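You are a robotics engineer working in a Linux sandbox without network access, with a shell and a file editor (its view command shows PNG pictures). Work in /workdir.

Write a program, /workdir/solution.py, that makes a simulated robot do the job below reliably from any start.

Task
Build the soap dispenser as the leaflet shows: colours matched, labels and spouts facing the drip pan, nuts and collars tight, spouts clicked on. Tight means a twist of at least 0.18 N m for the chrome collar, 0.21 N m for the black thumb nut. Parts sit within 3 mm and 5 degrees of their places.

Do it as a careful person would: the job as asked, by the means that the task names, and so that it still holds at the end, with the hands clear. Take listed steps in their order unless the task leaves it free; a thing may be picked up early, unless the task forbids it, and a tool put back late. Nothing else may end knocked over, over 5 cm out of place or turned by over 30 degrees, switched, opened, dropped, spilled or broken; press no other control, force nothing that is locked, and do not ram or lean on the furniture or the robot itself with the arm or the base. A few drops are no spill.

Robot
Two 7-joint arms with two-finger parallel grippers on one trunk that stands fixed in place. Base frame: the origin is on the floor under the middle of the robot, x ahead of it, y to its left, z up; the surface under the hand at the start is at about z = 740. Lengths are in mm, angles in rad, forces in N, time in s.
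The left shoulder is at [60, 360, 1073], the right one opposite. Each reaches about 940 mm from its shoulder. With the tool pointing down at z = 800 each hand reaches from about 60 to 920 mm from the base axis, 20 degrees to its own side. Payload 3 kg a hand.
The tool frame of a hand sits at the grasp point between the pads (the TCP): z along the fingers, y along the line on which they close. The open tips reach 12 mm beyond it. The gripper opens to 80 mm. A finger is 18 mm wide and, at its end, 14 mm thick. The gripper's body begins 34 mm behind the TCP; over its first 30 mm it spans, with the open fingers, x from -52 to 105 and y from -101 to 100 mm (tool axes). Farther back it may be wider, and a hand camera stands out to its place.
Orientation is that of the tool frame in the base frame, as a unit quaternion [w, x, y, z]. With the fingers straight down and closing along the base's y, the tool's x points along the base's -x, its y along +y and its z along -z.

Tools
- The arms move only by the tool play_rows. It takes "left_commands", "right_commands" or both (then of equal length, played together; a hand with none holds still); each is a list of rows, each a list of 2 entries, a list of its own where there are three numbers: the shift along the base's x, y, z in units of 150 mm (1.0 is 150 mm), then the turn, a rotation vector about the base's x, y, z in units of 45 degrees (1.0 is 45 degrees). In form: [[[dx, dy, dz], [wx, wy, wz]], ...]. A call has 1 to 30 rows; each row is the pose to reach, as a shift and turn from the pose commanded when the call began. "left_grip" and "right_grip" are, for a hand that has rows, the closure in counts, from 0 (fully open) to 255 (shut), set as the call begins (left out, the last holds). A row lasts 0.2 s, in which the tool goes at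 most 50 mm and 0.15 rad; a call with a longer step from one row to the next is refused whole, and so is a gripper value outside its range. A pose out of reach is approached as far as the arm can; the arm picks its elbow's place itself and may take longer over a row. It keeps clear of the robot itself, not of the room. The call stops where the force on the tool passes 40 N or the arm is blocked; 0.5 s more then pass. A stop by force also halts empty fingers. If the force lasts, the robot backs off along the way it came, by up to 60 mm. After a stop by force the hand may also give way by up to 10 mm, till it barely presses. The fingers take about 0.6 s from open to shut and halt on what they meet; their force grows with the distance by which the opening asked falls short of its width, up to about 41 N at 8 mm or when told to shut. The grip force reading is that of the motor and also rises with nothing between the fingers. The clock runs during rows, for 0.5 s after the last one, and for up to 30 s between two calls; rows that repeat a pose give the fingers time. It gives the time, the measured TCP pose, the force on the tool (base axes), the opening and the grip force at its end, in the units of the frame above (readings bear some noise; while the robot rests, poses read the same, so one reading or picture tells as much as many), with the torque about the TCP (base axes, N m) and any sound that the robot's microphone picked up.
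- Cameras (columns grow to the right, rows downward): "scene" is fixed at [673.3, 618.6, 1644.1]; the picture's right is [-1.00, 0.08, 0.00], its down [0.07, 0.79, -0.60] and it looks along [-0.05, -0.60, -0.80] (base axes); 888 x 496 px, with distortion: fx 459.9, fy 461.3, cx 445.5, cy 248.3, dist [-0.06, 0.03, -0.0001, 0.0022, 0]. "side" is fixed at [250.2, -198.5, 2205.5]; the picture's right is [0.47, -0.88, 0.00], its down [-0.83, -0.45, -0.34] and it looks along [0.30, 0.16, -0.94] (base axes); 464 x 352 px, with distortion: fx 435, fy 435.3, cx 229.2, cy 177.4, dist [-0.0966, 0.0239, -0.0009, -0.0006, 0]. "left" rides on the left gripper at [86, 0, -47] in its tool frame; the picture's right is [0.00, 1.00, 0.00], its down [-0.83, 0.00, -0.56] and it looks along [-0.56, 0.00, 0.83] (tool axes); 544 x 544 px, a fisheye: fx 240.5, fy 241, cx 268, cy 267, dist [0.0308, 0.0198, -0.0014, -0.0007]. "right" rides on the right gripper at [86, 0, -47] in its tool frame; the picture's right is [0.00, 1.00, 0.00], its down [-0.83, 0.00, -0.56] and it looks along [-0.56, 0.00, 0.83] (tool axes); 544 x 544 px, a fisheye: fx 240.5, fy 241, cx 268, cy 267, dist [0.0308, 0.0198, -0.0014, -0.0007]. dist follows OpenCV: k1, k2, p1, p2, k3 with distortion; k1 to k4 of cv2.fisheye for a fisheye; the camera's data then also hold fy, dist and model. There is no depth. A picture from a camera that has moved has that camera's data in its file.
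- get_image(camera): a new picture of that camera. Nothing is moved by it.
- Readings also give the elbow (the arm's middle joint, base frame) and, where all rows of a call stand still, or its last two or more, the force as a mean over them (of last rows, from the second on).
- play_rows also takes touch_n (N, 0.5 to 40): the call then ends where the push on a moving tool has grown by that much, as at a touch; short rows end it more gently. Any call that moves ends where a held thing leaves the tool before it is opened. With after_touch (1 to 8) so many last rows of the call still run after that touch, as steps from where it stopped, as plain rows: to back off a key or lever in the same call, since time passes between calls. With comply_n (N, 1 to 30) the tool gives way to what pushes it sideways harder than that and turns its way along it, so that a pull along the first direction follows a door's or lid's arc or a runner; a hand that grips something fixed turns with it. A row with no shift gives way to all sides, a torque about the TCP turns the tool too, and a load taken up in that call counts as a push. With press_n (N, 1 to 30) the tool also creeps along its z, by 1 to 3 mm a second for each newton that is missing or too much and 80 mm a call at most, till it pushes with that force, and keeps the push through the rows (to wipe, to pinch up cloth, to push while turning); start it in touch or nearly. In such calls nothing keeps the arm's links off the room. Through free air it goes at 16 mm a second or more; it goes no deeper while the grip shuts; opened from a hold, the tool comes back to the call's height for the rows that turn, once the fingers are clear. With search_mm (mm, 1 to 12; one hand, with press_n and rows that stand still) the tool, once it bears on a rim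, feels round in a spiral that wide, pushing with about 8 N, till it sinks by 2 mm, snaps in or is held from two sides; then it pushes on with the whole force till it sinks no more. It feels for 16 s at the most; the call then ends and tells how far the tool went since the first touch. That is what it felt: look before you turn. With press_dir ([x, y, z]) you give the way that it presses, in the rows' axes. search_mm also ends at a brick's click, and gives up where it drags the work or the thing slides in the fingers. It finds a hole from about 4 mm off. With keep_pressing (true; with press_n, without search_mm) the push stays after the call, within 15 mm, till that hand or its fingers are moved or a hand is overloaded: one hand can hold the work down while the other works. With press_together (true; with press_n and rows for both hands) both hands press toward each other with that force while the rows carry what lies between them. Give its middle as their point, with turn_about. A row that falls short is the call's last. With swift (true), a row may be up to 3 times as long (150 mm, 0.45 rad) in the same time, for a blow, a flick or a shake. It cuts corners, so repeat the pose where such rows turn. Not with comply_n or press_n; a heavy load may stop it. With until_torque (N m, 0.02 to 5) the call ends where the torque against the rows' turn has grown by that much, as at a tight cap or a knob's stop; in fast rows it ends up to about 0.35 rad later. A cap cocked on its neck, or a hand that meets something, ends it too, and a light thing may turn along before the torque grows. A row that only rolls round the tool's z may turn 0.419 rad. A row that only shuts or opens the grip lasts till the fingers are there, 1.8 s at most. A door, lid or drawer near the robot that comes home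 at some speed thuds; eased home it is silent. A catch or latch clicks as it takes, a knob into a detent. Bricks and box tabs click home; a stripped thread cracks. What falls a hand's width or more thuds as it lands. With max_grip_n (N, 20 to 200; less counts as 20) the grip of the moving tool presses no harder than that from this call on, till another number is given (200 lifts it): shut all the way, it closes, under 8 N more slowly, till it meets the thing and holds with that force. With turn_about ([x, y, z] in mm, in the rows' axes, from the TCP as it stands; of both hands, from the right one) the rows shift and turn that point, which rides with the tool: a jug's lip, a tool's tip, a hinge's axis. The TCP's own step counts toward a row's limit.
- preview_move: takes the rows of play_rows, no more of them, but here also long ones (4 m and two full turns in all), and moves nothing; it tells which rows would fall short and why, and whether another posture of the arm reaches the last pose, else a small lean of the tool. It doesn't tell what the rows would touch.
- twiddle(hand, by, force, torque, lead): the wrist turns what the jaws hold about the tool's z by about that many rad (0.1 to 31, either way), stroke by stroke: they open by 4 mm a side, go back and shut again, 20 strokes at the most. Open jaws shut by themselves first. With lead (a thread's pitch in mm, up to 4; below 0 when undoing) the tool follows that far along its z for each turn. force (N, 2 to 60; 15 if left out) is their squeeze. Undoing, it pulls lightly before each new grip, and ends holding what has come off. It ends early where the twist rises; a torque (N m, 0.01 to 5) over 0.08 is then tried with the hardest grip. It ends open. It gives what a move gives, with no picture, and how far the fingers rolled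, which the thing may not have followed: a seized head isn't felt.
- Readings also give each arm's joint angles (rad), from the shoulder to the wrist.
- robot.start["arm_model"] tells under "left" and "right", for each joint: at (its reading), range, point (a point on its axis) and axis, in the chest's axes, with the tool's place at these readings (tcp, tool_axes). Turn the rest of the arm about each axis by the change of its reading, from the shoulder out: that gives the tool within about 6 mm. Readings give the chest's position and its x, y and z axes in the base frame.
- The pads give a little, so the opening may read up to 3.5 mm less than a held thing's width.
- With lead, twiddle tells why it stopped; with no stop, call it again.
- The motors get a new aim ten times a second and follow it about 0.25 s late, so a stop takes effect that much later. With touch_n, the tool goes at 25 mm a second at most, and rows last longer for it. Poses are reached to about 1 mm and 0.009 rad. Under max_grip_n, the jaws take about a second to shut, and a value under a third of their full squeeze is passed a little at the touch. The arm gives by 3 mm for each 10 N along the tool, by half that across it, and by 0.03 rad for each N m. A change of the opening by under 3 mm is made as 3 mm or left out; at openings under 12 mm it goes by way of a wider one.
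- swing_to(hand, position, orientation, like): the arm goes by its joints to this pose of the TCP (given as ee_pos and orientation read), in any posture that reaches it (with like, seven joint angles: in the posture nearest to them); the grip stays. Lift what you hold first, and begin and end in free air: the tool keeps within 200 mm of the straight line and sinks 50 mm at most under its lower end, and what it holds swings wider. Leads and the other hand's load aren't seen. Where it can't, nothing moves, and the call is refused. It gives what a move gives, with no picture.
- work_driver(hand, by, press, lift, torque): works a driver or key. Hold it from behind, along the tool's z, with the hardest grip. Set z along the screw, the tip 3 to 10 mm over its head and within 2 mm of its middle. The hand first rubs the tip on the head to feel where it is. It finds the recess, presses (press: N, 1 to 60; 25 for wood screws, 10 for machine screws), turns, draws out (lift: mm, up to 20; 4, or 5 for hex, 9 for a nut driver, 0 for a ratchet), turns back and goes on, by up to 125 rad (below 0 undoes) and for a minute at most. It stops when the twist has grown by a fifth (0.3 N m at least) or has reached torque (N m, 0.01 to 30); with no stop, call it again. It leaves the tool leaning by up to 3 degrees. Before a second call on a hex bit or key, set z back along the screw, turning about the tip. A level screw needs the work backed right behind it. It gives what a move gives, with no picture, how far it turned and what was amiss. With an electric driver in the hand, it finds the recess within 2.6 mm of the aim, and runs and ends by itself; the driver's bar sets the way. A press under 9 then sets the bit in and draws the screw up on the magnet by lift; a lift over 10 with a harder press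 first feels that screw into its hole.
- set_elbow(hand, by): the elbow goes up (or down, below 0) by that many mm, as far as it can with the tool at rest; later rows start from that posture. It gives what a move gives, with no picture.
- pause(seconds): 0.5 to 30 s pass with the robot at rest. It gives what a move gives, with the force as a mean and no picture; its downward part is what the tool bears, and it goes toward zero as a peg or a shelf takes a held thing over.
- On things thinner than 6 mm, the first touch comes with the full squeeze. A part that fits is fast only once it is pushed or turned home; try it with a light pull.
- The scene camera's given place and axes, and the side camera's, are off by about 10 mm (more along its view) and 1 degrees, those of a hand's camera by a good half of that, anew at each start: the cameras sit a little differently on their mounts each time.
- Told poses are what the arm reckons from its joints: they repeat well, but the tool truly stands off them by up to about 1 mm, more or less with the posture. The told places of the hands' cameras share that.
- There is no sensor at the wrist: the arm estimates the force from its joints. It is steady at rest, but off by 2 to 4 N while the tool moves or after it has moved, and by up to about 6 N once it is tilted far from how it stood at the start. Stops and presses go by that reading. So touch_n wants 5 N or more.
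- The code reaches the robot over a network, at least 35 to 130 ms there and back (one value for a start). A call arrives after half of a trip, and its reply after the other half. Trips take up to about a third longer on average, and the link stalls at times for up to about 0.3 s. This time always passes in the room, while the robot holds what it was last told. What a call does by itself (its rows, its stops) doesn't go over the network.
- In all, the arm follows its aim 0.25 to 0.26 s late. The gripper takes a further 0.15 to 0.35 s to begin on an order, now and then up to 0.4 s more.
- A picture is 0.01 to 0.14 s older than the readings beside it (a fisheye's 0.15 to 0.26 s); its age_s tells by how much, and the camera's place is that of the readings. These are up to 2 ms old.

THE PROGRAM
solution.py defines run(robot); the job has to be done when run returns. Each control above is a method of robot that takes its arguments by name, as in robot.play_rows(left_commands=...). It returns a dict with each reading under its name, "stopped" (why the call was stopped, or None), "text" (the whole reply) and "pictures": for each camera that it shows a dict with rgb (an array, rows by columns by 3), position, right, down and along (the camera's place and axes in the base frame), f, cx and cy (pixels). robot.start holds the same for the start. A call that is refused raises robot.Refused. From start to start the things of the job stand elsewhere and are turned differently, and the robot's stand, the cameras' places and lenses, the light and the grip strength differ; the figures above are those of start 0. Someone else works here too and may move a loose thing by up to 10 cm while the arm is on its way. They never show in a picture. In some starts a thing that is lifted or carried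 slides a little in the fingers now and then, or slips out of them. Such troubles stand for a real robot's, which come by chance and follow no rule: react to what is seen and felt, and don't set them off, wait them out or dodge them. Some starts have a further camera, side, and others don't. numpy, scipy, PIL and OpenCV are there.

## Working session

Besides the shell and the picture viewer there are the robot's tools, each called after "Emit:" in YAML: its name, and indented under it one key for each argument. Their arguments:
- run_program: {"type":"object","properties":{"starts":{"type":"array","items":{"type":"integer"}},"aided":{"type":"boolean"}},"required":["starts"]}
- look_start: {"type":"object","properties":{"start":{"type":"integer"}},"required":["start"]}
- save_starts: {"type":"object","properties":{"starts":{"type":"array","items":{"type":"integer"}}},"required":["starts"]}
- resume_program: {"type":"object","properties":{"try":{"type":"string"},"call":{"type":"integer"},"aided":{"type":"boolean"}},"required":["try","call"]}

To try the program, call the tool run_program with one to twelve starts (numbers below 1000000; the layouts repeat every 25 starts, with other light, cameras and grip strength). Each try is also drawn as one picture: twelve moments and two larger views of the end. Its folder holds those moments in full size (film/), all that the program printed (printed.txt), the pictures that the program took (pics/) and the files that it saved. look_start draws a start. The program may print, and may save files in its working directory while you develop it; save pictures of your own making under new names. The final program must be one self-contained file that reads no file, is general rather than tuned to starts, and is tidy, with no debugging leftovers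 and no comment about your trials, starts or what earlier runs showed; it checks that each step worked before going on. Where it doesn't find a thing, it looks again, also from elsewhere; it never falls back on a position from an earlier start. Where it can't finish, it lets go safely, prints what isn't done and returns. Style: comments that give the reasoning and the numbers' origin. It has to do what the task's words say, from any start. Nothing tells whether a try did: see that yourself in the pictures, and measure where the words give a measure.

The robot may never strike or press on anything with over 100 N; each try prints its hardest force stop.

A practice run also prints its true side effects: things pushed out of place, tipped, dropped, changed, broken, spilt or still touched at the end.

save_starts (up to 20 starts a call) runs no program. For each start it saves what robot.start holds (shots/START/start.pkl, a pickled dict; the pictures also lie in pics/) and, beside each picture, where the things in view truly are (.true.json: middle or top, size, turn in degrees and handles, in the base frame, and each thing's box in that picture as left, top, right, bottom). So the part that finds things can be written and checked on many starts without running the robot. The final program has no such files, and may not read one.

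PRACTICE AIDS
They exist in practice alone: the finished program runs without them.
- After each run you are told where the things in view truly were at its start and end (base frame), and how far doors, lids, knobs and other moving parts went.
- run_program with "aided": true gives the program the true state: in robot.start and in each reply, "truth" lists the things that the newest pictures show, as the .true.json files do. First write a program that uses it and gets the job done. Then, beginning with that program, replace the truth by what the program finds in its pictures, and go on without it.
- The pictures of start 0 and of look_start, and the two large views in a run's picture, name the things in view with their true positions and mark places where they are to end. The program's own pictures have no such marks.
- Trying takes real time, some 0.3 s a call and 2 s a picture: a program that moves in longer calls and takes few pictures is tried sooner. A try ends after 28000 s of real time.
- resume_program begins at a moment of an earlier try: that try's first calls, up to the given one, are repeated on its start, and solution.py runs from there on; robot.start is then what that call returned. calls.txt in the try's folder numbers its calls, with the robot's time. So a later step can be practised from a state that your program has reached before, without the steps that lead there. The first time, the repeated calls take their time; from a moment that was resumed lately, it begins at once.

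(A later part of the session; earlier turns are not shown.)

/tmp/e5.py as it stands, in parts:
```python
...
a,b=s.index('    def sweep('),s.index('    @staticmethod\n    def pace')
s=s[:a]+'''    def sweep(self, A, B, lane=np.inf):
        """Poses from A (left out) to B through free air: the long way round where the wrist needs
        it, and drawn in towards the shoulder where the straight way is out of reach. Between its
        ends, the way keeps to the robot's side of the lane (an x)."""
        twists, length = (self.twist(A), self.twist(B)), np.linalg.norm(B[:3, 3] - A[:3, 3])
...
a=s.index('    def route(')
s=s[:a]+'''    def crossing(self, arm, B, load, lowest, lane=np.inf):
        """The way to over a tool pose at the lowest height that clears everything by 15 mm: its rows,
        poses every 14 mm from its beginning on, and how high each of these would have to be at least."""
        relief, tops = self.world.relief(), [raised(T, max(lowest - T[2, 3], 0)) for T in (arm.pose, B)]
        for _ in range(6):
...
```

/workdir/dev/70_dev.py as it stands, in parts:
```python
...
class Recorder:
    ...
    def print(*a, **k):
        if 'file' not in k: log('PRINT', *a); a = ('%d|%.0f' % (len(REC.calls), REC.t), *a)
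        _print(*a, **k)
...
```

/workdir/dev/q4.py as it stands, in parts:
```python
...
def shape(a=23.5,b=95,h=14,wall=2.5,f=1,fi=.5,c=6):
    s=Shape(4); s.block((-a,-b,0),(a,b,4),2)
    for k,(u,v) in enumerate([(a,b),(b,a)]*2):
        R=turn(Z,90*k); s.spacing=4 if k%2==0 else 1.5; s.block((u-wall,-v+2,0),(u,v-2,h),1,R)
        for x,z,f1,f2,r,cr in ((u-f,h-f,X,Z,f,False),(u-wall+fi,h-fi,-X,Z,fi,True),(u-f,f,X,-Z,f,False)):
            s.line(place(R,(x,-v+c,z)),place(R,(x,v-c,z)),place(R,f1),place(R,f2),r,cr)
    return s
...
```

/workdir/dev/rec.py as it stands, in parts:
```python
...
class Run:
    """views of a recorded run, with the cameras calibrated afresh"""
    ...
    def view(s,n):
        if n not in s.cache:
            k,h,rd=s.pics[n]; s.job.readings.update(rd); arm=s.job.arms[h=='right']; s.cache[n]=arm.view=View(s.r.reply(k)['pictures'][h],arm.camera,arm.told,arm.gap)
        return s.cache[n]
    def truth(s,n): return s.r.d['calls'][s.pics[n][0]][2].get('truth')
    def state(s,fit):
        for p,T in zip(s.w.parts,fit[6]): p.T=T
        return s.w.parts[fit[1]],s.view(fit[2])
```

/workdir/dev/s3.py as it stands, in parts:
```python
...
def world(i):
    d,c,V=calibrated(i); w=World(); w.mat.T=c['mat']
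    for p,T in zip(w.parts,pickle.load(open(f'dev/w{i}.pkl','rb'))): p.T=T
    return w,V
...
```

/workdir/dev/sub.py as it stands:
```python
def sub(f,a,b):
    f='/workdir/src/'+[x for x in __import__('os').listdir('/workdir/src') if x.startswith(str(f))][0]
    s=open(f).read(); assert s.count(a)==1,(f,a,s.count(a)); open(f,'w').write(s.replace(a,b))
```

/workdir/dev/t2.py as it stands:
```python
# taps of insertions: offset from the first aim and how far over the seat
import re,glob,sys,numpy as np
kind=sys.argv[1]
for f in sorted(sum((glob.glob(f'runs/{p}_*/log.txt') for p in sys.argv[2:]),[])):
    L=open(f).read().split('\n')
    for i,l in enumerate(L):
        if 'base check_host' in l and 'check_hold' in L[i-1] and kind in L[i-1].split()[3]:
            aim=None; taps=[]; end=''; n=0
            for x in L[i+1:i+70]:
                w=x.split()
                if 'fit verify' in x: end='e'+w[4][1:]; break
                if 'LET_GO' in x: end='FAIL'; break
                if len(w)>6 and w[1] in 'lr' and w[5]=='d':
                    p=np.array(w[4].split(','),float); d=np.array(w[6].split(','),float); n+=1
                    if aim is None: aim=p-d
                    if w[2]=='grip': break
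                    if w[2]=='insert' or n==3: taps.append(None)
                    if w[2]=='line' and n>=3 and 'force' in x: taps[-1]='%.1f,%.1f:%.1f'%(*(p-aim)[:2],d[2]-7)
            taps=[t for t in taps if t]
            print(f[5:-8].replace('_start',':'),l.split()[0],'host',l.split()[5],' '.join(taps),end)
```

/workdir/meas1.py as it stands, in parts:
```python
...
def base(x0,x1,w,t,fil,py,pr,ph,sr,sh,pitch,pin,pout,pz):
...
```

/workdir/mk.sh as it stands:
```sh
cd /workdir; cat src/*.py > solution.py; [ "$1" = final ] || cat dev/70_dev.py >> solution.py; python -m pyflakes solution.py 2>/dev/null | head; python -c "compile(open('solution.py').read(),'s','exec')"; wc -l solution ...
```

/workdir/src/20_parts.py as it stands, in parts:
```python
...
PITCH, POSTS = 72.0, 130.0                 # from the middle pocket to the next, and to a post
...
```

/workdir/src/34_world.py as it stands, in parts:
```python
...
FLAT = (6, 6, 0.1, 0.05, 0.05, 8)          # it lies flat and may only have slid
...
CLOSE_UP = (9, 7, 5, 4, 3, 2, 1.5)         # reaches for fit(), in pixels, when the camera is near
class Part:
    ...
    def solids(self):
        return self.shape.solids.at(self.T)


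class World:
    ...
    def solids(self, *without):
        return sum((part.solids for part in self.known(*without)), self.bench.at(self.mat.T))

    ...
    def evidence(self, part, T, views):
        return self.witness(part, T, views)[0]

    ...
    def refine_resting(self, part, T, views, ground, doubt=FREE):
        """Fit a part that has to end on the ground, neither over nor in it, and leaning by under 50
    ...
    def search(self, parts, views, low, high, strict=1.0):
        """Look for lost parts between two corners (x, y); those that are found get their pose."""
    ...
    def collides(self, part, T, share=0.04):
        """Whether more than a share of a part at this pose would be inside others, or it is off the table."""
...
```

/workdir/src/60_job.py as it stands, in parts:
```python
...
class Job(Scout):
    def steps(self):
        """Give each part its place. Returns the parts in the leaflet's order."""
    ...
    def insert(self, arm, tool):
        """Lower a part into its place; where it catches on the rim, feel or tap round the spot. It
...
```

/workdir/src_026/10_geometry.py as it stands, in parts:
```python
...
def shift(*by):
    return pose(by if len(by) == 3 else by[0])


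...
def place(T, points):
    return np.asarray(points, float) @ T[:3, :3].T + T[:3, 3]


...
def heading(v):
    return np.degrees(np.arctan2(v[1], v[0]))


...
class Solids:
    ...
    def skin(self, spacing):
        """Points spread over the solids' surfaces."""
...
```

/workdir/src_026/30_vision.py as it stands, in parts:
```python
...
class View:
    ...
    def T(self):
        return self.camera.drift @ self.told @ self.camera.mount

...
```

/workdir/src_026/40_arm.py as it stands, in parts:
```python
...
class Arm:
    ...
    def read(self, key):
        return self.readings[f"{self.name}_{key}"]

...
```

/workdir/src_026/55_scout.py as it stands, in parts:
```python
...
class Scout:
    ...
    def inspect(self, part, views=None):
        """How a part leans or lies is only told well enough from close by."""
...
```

```bash
cd /workdir && cat > dev/g1.py <<'EOF'
exec(open('/workdir/dev/rec.py').read())
R=Run('027_start211'); w=R.w
f=[f for f in R.fits if f[0]=='approach' and w.parts[f[1]].name=='grid'][0]; part,view=R.state(f); R.job.steps()
w.base.placed=w.pan.placed=True
views=[R.view(n) for n in (30,31,32)]
T0=f[4]; print(place(T0,part.kind.middle), R.truth(32) )
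part.last,part.T=T0,None
old=w.refine
def refine(p,T,*a,**k):
    r=old(p,T,*a,**k); print('  ',place(T,p.kind.middle).round(1),round(heading(T[:3,0]),1),'->',place(r[1],p.kind.middle).round(1),round(heading(r[1][:3,0]),1),'%.2f'%r[0],w.collides(p,r[1])); return r
w.refine=refine
m=place(T0,part.kind.middle); wide=45+part.kind.radius
w.search([part],views,m[:2]-wide,m[:2]+wide,0.85)
print(part.middle)
EOF
python dev/g1.py 2>&1 | cut -c1-140 | head -50
```

```text
[ 603.76 -290.54  757.93] None
   [ 603.8 -290.5  757.9] 20.0 -> [ 603.9 -291.1  757.9] 20.0 0.69 False
   [ 601.2 -291.1  758. ] 25.6 -> [ 601.3 -291.7  758. ] 25.2 0.35 False
   [ 601.2 -291.1  750. ] 25.6 -> [ 601.4 -291.   750. ] 25.8 0.27 False
   [ 601.2 -291.1  758. ] 25.6 -> [ 601.2 -291.3  758.2] 25.2 0.35 False
   [ 593.2 -267.1  758. ] 10.7 -> [ 593.2 -267.9  758. ] 10.9 0.17 False
   [ 593.2 -267.1  750. ] 10.7 -> [ 593.3 -267.1  750. ] 10.7 0.21 False
   [ 593.2 -267.1  758. ] 10.7 -> [ 593.1 -267.7  757.4] 10.8 0.17 False
   [ 615.2 -313.1  758. ] 12.8 -> [ 615.2 -313.1  758. ] 13.3 0.18 False
   [ 615.2 -313.1  758. ] 12.8 -> [ 615.2 -313.1  758. ] 13.4 0.18 False
   [ 615.2 -313.1  758. ] 12.8 -> [ 615.2 -313.   758.2] 13.3 0.18 False
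   [ 565.2 -291.1  750. ] 179.5 -> [ 565.5 -290.9  750. ] -179.8 0.18 False
   [ 565.2 -291.1  750. ] 179.5 -> [ 565.4 -290.9  749.9] 180.0 0.18 False
   [ 610.7 -288.6  758. ] 20.0 -> [ 609.6 -288.9  758. ] 20.0 0.32 False
   [ 610.7 -288.6  758. ] 20.0 -> [ 609.6 -288.8  758. ] 20.0 0.32 False
   [ 610.7 -288.6  758. ] 20.0 -> [ 609.8 -289.   758.3] 19.9 0.34 False
   [ 597.1 -293.5  758. ] 20.0 -> [ 598.1 -293.   758. ] 20.1 0.35 False
   [ 597.1 -293.5  750. ] 20.0 -> [ 598.2 -293.4  750. ] 20.1 0.27 False
   [ 597.1 -293.5  758. ] 20.0 -> [ 598.3 -293.1  758.3] 19.9 0.36 False
   [ 597.3 -273.1  758. ] 20.0 -> [ 597.2 -273.   758. ] 20.1 0.41 False
   [ 597.3 -273.1  750. ] 20.0 -> [ 597.  -274.1  750. ] 19.5 0.27 False
   [ 597.3 -273.1  758. ] 20.0 -> [ 597.2 -272.9  757.7] 20.1 0.41 False
   [ 610.4 -309.1  758. ] 20.0 -> [ 610.4 -309.   758. ] 20.1 0.41 False
   [ 610.4 -309.1  758. ] 20.0 -> [ 610.4 -309.   758. ] 20.1 0.41 False
   [ 610.4 -309.1  758. ] 20.0 -> [ 610.4 -309.1  757.7] 20.0 0.43 False
   [ 603.9 -291.1  758. ] 28.6 -> [ 603.9 -290.9  758. ] 28.5 0.32 False
   [ 603.9 -291.1  750. ] 28.6 -> [ 604.1 -291.2  750. ] 28.5 0.24 False
   [ 603.9 -291.1  758. ] 28.6 -> [ 604.  -290.9  758.4] 28.6 0.32 False
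   [ 603.9 -291.1  758. ] 11.5 -> [ 603.8 -290.6  758. ] 11.5 0.30 False
   [ 603.9 -291.1  758. ] 11.5 -> [ 603.8 -290.6  758. ] 11.5 0.30 False
   [ 603.9 -291.1  758. ] 11.5 -> [ 603.9 -290.7  757.9] 11.5 0.31 False
[ 603.88 -291.06  757.91]
```

```bash
cd /workdir && python - <<'EOF'
import sys; sys.path.insert(0,'dev')
from sub import sub
sub(20, '''# By how much a threaded part turns''', '''# Shifts (x, y) by which many of a part's edges fit again: the bar's holes, the grid's bars, the rims at the ends.
REPEATS = {"bar": [(0, PITCH)], "grid": [(9, 0), (0, 3)], "pan": [(0, 3)]}

# By how much a threaded part turns''')
sub(20, '''        self.skin = shape.solids.skin(3 if''', '''        self.repeats = [shift(k * x, k * y, 0) for x, y in REPEATS.get(name, ()) for k in (1, -1)]
        self.skin = shape.solids.skin(3 if''')
sub(34, '''            if part is self.bar:           # its sides and two of its holes also fit one hole further on
                results += [self.refine_resting(part, T @ shift(0, k * PITCH, 0), views, ground) for k in (1, -1)]
''', '''            results += [self.refine_resting(part, T @ repeat, views, ground) for repeat in part.kind.repeats]
''')
sub(60, '''        T = world.refine(part, part.T, views, FLAT, CLOSE_UP)[1]
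        if part in (world.pan, world.grid):                      # their ends have like edges some 3 mm apart
            T = max((world.refine(part, T @ shift(0, y, 0), views, FLAT, (3, 2, 1.5))[1] for y in (0, -3, 3)),
                    key=lambda fitted: world.evidence(part, fitted, [view]))
''', '''        T = world.refine(part, part.T, views, FLAT, CLOSE_UP)[1]
        T = max([T] + [world.refine(part, T @ repeat, views, FLAT, (3, 2, 1.5))[1] for repeat in part.kind.repeats],
                key=lambda fitted: world.evidence(part, fitted, [view]))
''')
sub(60, '''        if not part.inspected and (evidence < 1.2 * part.kind.seen or moved > 3):
            self.inspect(part)
''', '''        if not part.inspected and (evidence < 1.2 * part.kind.seen or moved > 3):
            part.T = T if evidence > 1.2 * part.kind.seen else part.T
            self.inspect(part)
''')
EOF
bash mk.sh && timeout 400 python dev/fake.py 3 2>&1 | tail -8; python dev/t2.py tile 027 2>&1 | tail -32 | cut -c1-150;  python dev/t2.py flask 027 2>&1 | tail -30 | cut -c1-150
```

```text
2609 solution.py
3 t 1079 calls 531 cpu 62 (8.0, 498, ['approach', 'advance']) spoR* barR* flaL* nutL*
027:209 101|213 host 0.2,0.3 -0.2,0.1:-0.6 
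027:209 125|262 host 0.3,0.1 0.0,0.2:-0.4 
027:209 147|310 host 0.0,0.1 0.2,0.0:-0.2 
027:210 134|297 host 0.4,0.6 0.0,0.0:0.0 
027:210 163|361 host 0.0,0.6 0.2,-0.1:8.3 -0.9,0.1:0.4 
027:210 191|414 host -0.3,0.4 0.1,-0.2:-0.5 
027:211 207|480 host -0.0,0.1 0.1,0.3:-0.6 
027:211 230|522 host -0.3,-0.1 0.0,-0.2:-0.6 
027:211 258|580 host -0.4,0.3 0.2,0.3:-0.2 
027:212 123|260 host -0.1,0.2 -0.1,0.1:-0.6 
027:212 146|300 host -0.2,-0.0 0.2,-0.2:-0.3 
027:212 173|356 host -0.3,-0.1 0.0,0.3:0.0 
027:213 132|291 host 0.1,0.5 -0.4,-0.1:-0.4 
027:213 163|359 host 0.0,-0.0 0.6,-1.0:8.1 -0.9,0.6:1.0 
027:213 190|409 host -0.2,0.3 0.0,-0.3:-0.3 
027:214 141|332 host -0.8,0.2 -0.2,0.0:-0.6 
027:214 165|380 host -0.1,-0.0 -0.4,0.0:-0.8 
027:214 193|443 host -0.4,-0.1 0.2,0.2:-0.7 
027:215 115|252 host 0.1,0.3 0.2,0.5:-0.3 
027:215 140|304 host 0.2,0.2 0.1,-0.1:-0.2 
027:215 168|367 host -0.2,-0.2 0.2,-0.5:6.0 -0.4,-0.1:-0.6 
027:216 103|224 host -0.3,0.0 -0.0,0.5:-0.5 
027:216 127|275 host -0.2,0.2 0.4,0.2:-0.6 
027:216 155|332 host -0.2,-0.0 0.4,-0.0:-0.2 
027:217 183|394 host 1.6,0.4 0.1,0.5:0.3 
027:217 210|450 host 0.5,-0.7 -0.3,0.5:0.2 
027:217 232|494 host -0.3,0.3 0.0,-0.3:8.3 -1.5,0.1:8.4 -0.6,-0.5:8.5 0.6,0.4:7.7 1.8,-0.0:8.4 0.8,-0.5:8.0 -0.8,1.0:0.5 
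027:209 186|394 host -0.8,0.7 -0.3,0.0:0.1 
027:209 206|435 host -0.4,0.0 -0.1,0.4:0.8 
027:209 220|460 host -0.3,0.0 -0.6,-0.2:0.9 
027:210 228|495 host -1.0,0.3 -0.4,0.1:2.5 
027:210 251|542 host 0.2,-0.2 -0.1,-0.7:1.3 
027:210 265|568 host -0.2,-0.2 -0.2,-0.2:0.5 
027:211 298|672 host -0.1,0.3 -0.2,0.4:0.1 
027:211 313|699 host -0.2,-0.0 0.1,-0.7:0.8 
027:211 342|755 host 0.3,-0.7 -0.2,0.5:1.5 
027:212 214|449 host -0.7,0.4 -0.5,0.5:0.2 
027:212 228|474 host -0.4,0.5 0.1,-0.6:0.5 
027:212 263|548 host -0.1,-0.1 -0.3,0.1:0.7 
027:213 225|487 host -0.8,0.6 -0.7,0.1:0.6 
027:213 243|526 host -0.4,-0.3 0.4,-0.2:0.6 
027:213 279|603 host 1.0,-0.4 0.5,-0.3:-0.1 
027:214 250|563 host -0.4,0.7 0.6,0.0:1.8 
027:214 266|592 host -0.3,-0.3 0.3,0.1:0.6 
027:214 281|621 host -0.5,-0.0 -0.4,0.2:0.1 
027:215 211|461 host -0.1,-0.0 -0.0,0.0:1.8 
027:215 228|494 host -0.1,0.2 0.1,-0.2:0.4 
027:215 255|546 host -0.6,-0.4 0.2,0.0:1.7 
027:216 198|421 host -0.9,0.5 0.8,0.2:1.0 
027:216 214|450 host -0.3,0.2 -0.1,-0.4:0.3 
027:216 254|535 host -0.2,-0.1 -0.2,0.2:0.1 
027:217 290|606 host -0.8,0.2 0.0,0.2:2.3 
027:217 310|646 host 0.2,0.1 0.0,0.3:1.2 
027:217 349|730 host 0.4,-0.8 0.2,0.2:0.2 
```

```bash
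cd /workdir && grep -n "gtile\|otile" runs/027_start217/log.txt | grep -v LABEL | grep "fit verify\|fit refine_sw\|dictcomp\|PLAN" | head -12 | cut -c1-140; cat dev/pics.py; awk 'NR>=300 && NR<=345' runs/027_start217/log.txt | grep -v LABEL | cut -c1-130
```

```text
268:173|371 PLAN gtile 628.1,285.1,762.0 t0  left lean 28>28 w44/56 final cost 9.0
289:189|401   fit verify gtile e0.64 d 1.8,-0.1,0.2 r -0.0,0.0,0.4  pic 61
296:197|422   fit verify gtile e0.70 d 0.7,0.9,0.4 r -0.0,0.1,0.3  pic 64
303:200|429 PLAN otile 628.0,145.2,762.0 t0  left lean 21>21 w44/56 final cost 4.4
324:216|457   fit verify otile e0.64 d 1.7,-0.4,0.1 r -0.0,0.0,0.4  pic 68
330:223|476   fit verify otile e0.73 d 0.6,0.2,0.3 r -0.0,0.0,0.5  pic 71
# python dev/pics.py run:pic[+n][,..] ...  -> v/a.png (pictures by their index in the log)
import sys,glob,os,cv2,numpy as np
ims=[]; size=int(os.environ.get('S',380))
for a in sys.argv[1:]:
    run,calls=a.split(':'); fs=sorted(glob.glob(f'/workdir/runs/{run}/pics/*.png'),key=lambda f:int(os.path.basename(f).split('_')[0])); fs=[f for f in fs if not os.path.basename(f).startswith('000')]
    for c in calls.split(','):
        c,n=map(int,(c.split('+')+['1'])[:2])
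        for k in range(c,c+n):
            im=cv2.resize(cv2.imread(fs[k])[20:470,47:497],(size,size),interpolation=cv2.INTER_AREA); cv2.putText(im,'%s %d'%(run[9:],k),(3,14),0,.5,(0,255,255),1); ims.append(im)
w=1520//size
while len(ims)%w: ims.append(ims[0]*0)
cv2.imwrite('/workdir/v/a.png',np.vstack([np.hstack(ims[k:k+w]) for k in range(0,len(ims),w)]))
198|424 ELBOW right 0.55>0.15 None
199|429     r travel 19 626.3,145.3,805.7 d 0.3,-0.2,-0.2 a0.2 F -0.9,-0.3,0.0 Mz-0.18 j0.204 q0.7,1.0,0.0,-0.0 g80.0/0  
200|429 PLAN otile 628.0,145.2,762.0 t0  left lean 21>21 w44/56 final cost 4.4
201|433     r travel 18 520.3,-529.7,1031.2 d 0.3,-0.1,1.2 a0.5 F -0.4,1.2,-1.4 Mz-0.21 j-0.314 q0.1,-0.1,-0.4,-0.1 g80.0/0  
202|435 STRAIGHTEN right -0.5,-0.1,0.1,2.3,0.0,0.9,-0.4 None
203|440     l travel 18 623.3,146.3,844.6 d -0.0,1.1,0.9 a0.2 F 0.1,0.2,-0.3 Mz0.02 j1.023 q0.2,0.5,0.1,-0.8 g56.1/0  
204|440   fit approach otile e0.71 d 0.0,-0.2,0.2 r -0.0,0.0,-0.1  pic 66
205|441     l line 1 623.6,144.8,835.5 d 0.2,-0.2,-0.4 a0.2 F 0.3,-0.2,1.1 Mz0.17 j1.045 q0.3,0.5,0.0,-0.8 g56.1/0  
206|444     l line 12 622.4,145.1,778.1 d -0.9,0.1,-0.8 a0.5 F -1.2,-0.7,1.5 Mz0.22 j1.180 q0.4,0.6,-0.1,-0.9 g56.1/0  
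207|446     l grip 1 623.2,145.0,778.8 d 0.8,-0.1,0.7 a0.2 F -1.2,-0.6,0.7 Mz0.24 j1.176 q0.4,0.6,-0.1,-0.9 g43.0/37  
208|447     l line 1 622.9,145.4,797.3 d -0.3,0.4,-0.3 a0.1 F 0.0,0.2,-0.6 Mz0.00 j1.136 q0.3,0.6,-0.1,-0.9 g43.0/37  
209|450     l travel 13 744.5,-61.1,818.6 d 0.3,-0.9,0.1 a0.2 F -1.3,1.6,0.2 Mz0.01 j0.949 q0.5,1.0,0.2,-0.6 g43.0/37  
210|450   fit check_hold otile e0.79 d 0.7,-0.2,1.0 r -0.1,-0.6,-0.0  pic 67
210|450   fit check_hold otile e0.08 d 0.0,-0.1,0.3 r -0.0,-0.0,-0.0  pic 67
210|450   fit check_hold otile e0.14 d 0.1,-0.1,1.0 r -0.0,-0.1,-0.0  pic 67
210|450   fit check_hold otile e0.16 d 0.2,-0.1,-0.3 r -0.0,-0.1,-0.0  pic 67
210|450   fit check_hold otile e0.11 d 0.1,-0.1,0.2 r -0.0,-0.1,-0.1  pic 67
210|450   base check_host e0.58 d 0.5,-0.7 r-0.30 784.6,-60.8 pic 67
211|451     l line 1 743.9,-60.2,814.7 d -0.3,0.0,0.2 a0.2 F -1.4,1.1,1.2 Mz0.07 j0.942 q0.4,1.0,0.2,-0.6 g43.0/37  
212|452     l line 3 743.9,-59.8,801.3 d -0.3,0.4,-0.2 a0.1 F -1.0,1.7,0.7 Mz-0.03 j0.948 q0.5,1.0,0.2,-0.6 g43.0/37  
213|454     l line 6 743.9,-59.7,790.7 d -0.3,0.5,7.2 a0.3 F 0.2,2.1,2.4 Mz-0.19 j0.960 q0.5,1.1,0.2,-0.6 g43.0/37 6 (left hand): 
214|455     l grip 1 743.9,-59.7,790.7 d 0.0,0.0,0.0 a0.2 F 0.6,2.0,1.9 Mz-0.19 j0.960 q0.5,1.1,0.2,-0.6 g56.1/0  
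215|457     l line 6 744.7,-59.8,855.4 d 0.8,-0.1,-0.3 a0.0 F -0.8,1.9,-1.2 Mz-0.20 j0.925 q0.4,0.9,0.2,-0.5 g56.1/0  
216|457   fit verify otile e0.64 d 1.7,-0.4,0.1 r -0.0,0.0,0.4  pic 68
217|462     l travel 19 519.5,670.3,1029.9 d -0.5,0.3,-0.1 a0.6 F 1.1,-0.2,-1.0 Mz0.11 j-0.600 q-0.6,0.1,-0.0,0.0 g56.1/0  
218|466     r travel 19 748.7,-62.9,832.8 d -0.1,0.2,-0.1 a0.3 F -1.3,0.9,-0.4 Mz-0.04 j1.555 q0.3,0.9,0.2,-0.2 g80.0/0  
220|471     r travel 18 748.5,-63.1,833.5 d -0.3,-0.0,0.6 a0.3 F -0.2,2.0,-0.4 Mz-0.03 j0.586 q0.1,1.0,0.4,-0.4 g80.0/0  
222|476     r travel 21 748.9,-63.2,832.4 d 0.1,-0.1,-0.5 a0.5 F 0.1,0.0,0.0 Mz-0.10 j-0.899 q0.0,1.0,0.6,-0.6 g80.0/0  
223|476   base confirm e0.70 d -0.1,-0.2 r-0.06 783.9,-60.4 pic 71
223|476   fit verify otile e0.73 d 0.6,0.2,0.3 r -0.0,0.0,0.5  pic 71
223|476   label otile 1.1,28.9,0.0,0.0,0.0,0.0,0.0,0.0
223|476   label otile 1.1,28.9,0.0,0.0,0.0,0.0,0.0,0.0
223|476 PLAN ptile 628.5,216.1,762.0 t0  right lean 35>35 w44/56 final cost 8.4
224|478 ELBOW right 0.60>0.37 None
225|482     r travel 21 623.8,216.1,844.3 d 0.0,-0.0,0.1 a0.2 F -1.9,1.3,0.7 Mz-0.12 j1.347 q1.0,1.0,-0.2,-0.6 g56.1/0  
226|482   fit approach ptile e0.62 d 0.0,-0.8,0.3 r -0.0,-0.0,0.1  pic 72
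227|484     r line 1 623.4,215.1,837.0 d -0.4,-0.2,0.5 a0.3 F -1.1,1.3,0.0 Mz-0.15 j1.356 q1.0,1.0,-0.2,-0.6 g56.1/0  
228|487     r line 12 624.5,215.2,778.3 d 0.7,-0.1,-1.2 a0.2 F -0.9,1.2,1.4 Mz0.01 j1.398 q1.0,1.1,-0.2,-0.6 g56.1/0  
229|488     r grip 1 624.1,215.2,779.0 d -0.4,0.0,0.7 a0.0 F -1.8,1.7,0.4 Mz-0.06 j1.398 q1.0,1.1,-0.2,-0.6 g43.0/37  
230|489     r line 1 624.2,215.0,796.6 d 0.1,-0.2,-1.0 a0.0 F -0.9,1.8,-0.2 Mz-0.13 j1.384 q1.0,1.1,-0.2,-0.6 g43.0/37  
231|494     r travel 17 744.4,-131.7,818.9 d -0.3,0.6,0.3 a0.2 F -0.7,1.2,1.1 Mz-0.05 j1.168 q0.5,0.8,-0.3,-0.8 g43.0/37  
232|494   fit check_hold ptile e0.78 d 0.4,-0.1,0.4 r -0.1,-0.1,-0.0  pic 73
232|494   fit check_hold ptile e0.16 d 0.4,-0.1,-1.8 r -0.0,-0.3,-0.0  pic 73
232|494   fit check_hold ptile e0.16 d 0.5,-0.1,2.1 r 0.0,-0.4,-0.0  pic 73
232|494   fit check_hold ptile e0.18 d 0.3,-0.1,-1.1 r -0.1,-0.2,-0.0  pic 73
```

```bash
cd /workdir && S=760 python dev/pics.py 027_start217:63,70
```

```text
(no output)
```

View /workdir/v/a.png

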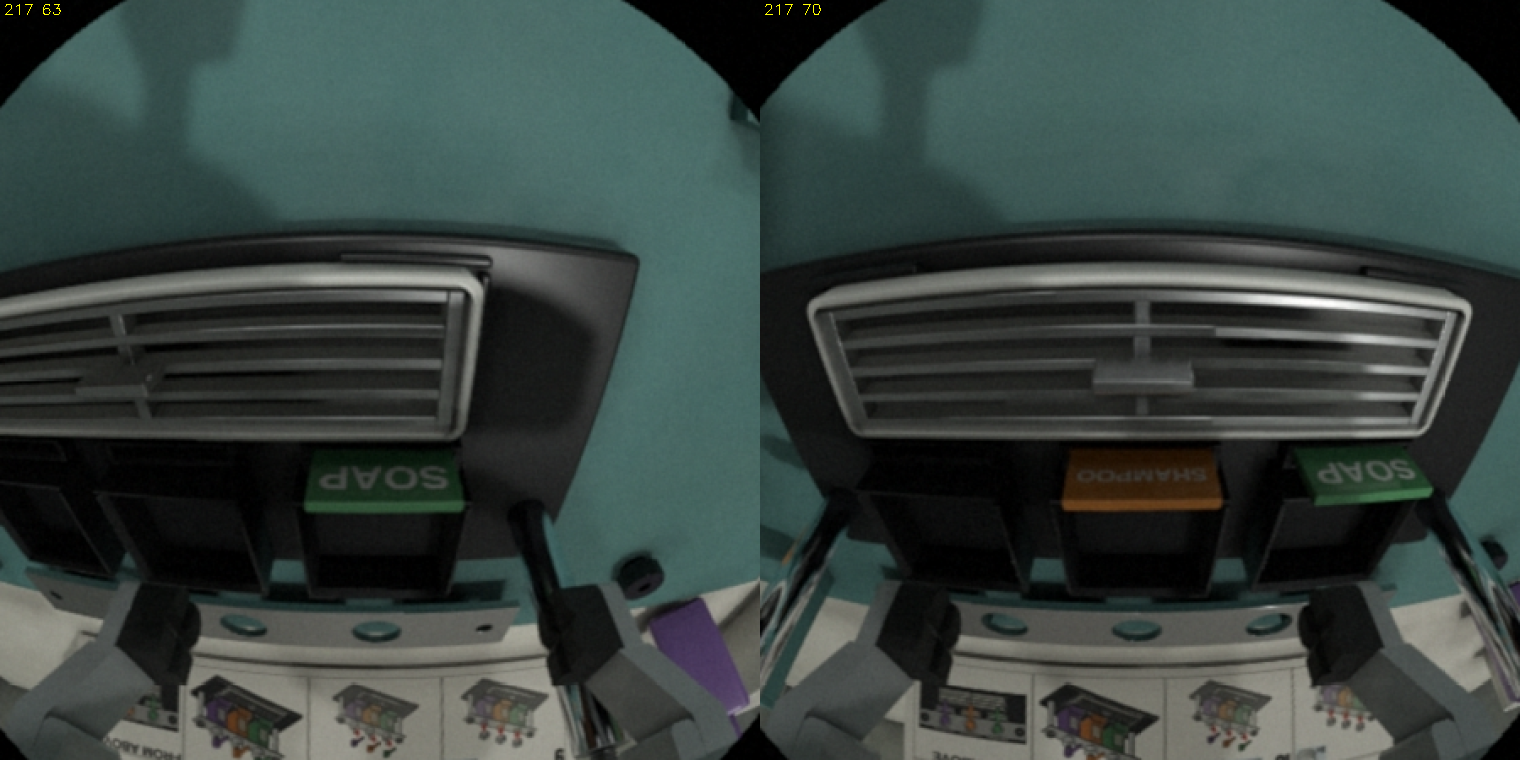

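```bash
cd /workdir && python - <<'EOF'
import cv2,numpy as np
im=cv2.imread('v/a.png'); c=im[420:540,0:480].astype(float); c=cv2.GaussianBlur(c,(0,0),1.0); c=np.clip((c/60)**0.6*255,0,255).astype(np.uint8)
cv2.imwrite('v/b.png',cv2.resize(c,None,fx=3,fy=3,interpolation=cv2.INTER_CUBIC))
EOF
```

```text
(no output)
```

View /workdir/v/b.png

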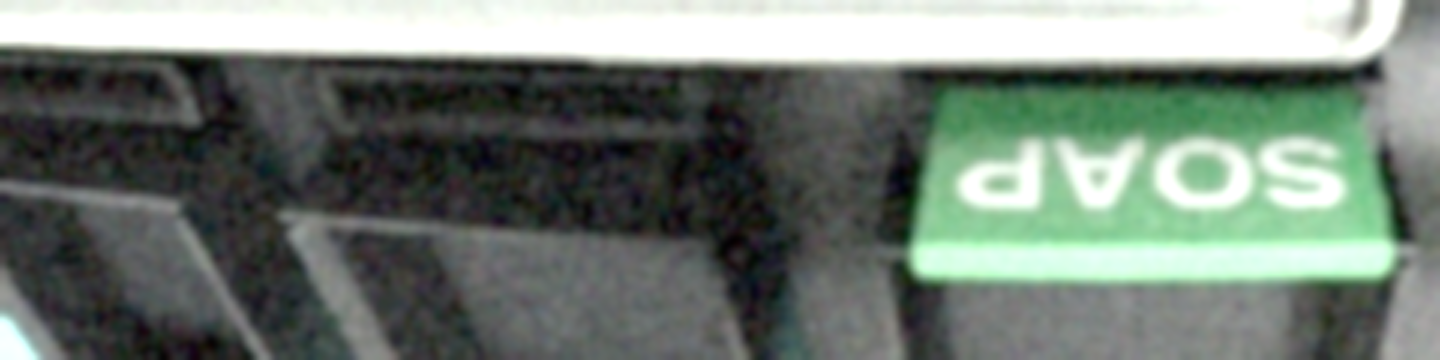

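```bash
cd /workdir && python - <<'EOF'
import sys; sys.path.insert(0,'dev')
from sub import sub
sub(60, '''"tile": (1.5, 0.3, 0.7)''', '''"tile": (1.2, 1, 0.4)''')
EOF
bash mk.sh; for k in pan grid bar nut pump collar spout; do echo $k; python dev/t2.py $k 027 2>&1 | awk 'NF>5' | cut -c1-170 | head -8; done
```

```text
2609 solution.py
pan
027:210 51|110 host -0.5,-0.3 0.2,0.9:1.7 -0.5,-0.8:4.6 -0.7,-1.3:2.3 0.4,-1.8:-1.0 
grid
bar
nut
pump
collar
027:209 564|1144 host 0.5,-0.3 0.2,-0.5:4.9 -1.1,0.7:0.4 
027:217 706|1395 host 1.0,0.6 0.6,0.6:8.1 -0.8,-0.3:0.1 
spout
027:209 668|1368 host 0.3,-0.3 0.0,-1.0:9.5 -0.8,0.0:1.1 
027:210 758|1501 host 0.3,-0.1 0.2,0.3:10.4 -0.5,-0.3:2.3 
027:212 688|1345 host -1.2,-0.4 0.8,0.4:11.8 -1.3,0.1:2.5 
027:212 707|1374 host 0.1,0.2 0.3,0.5:10.1 -1.1,-0.2:1.9 
027:213 702|1402 host 0.4,-0.8 0.6,0.1:10.0 -1.2,-0.1:2.5 
027:216 661|1280 host -0.2,-0.5 0.0,0.2:11.0 -0.4,-0.2:3.4 
```

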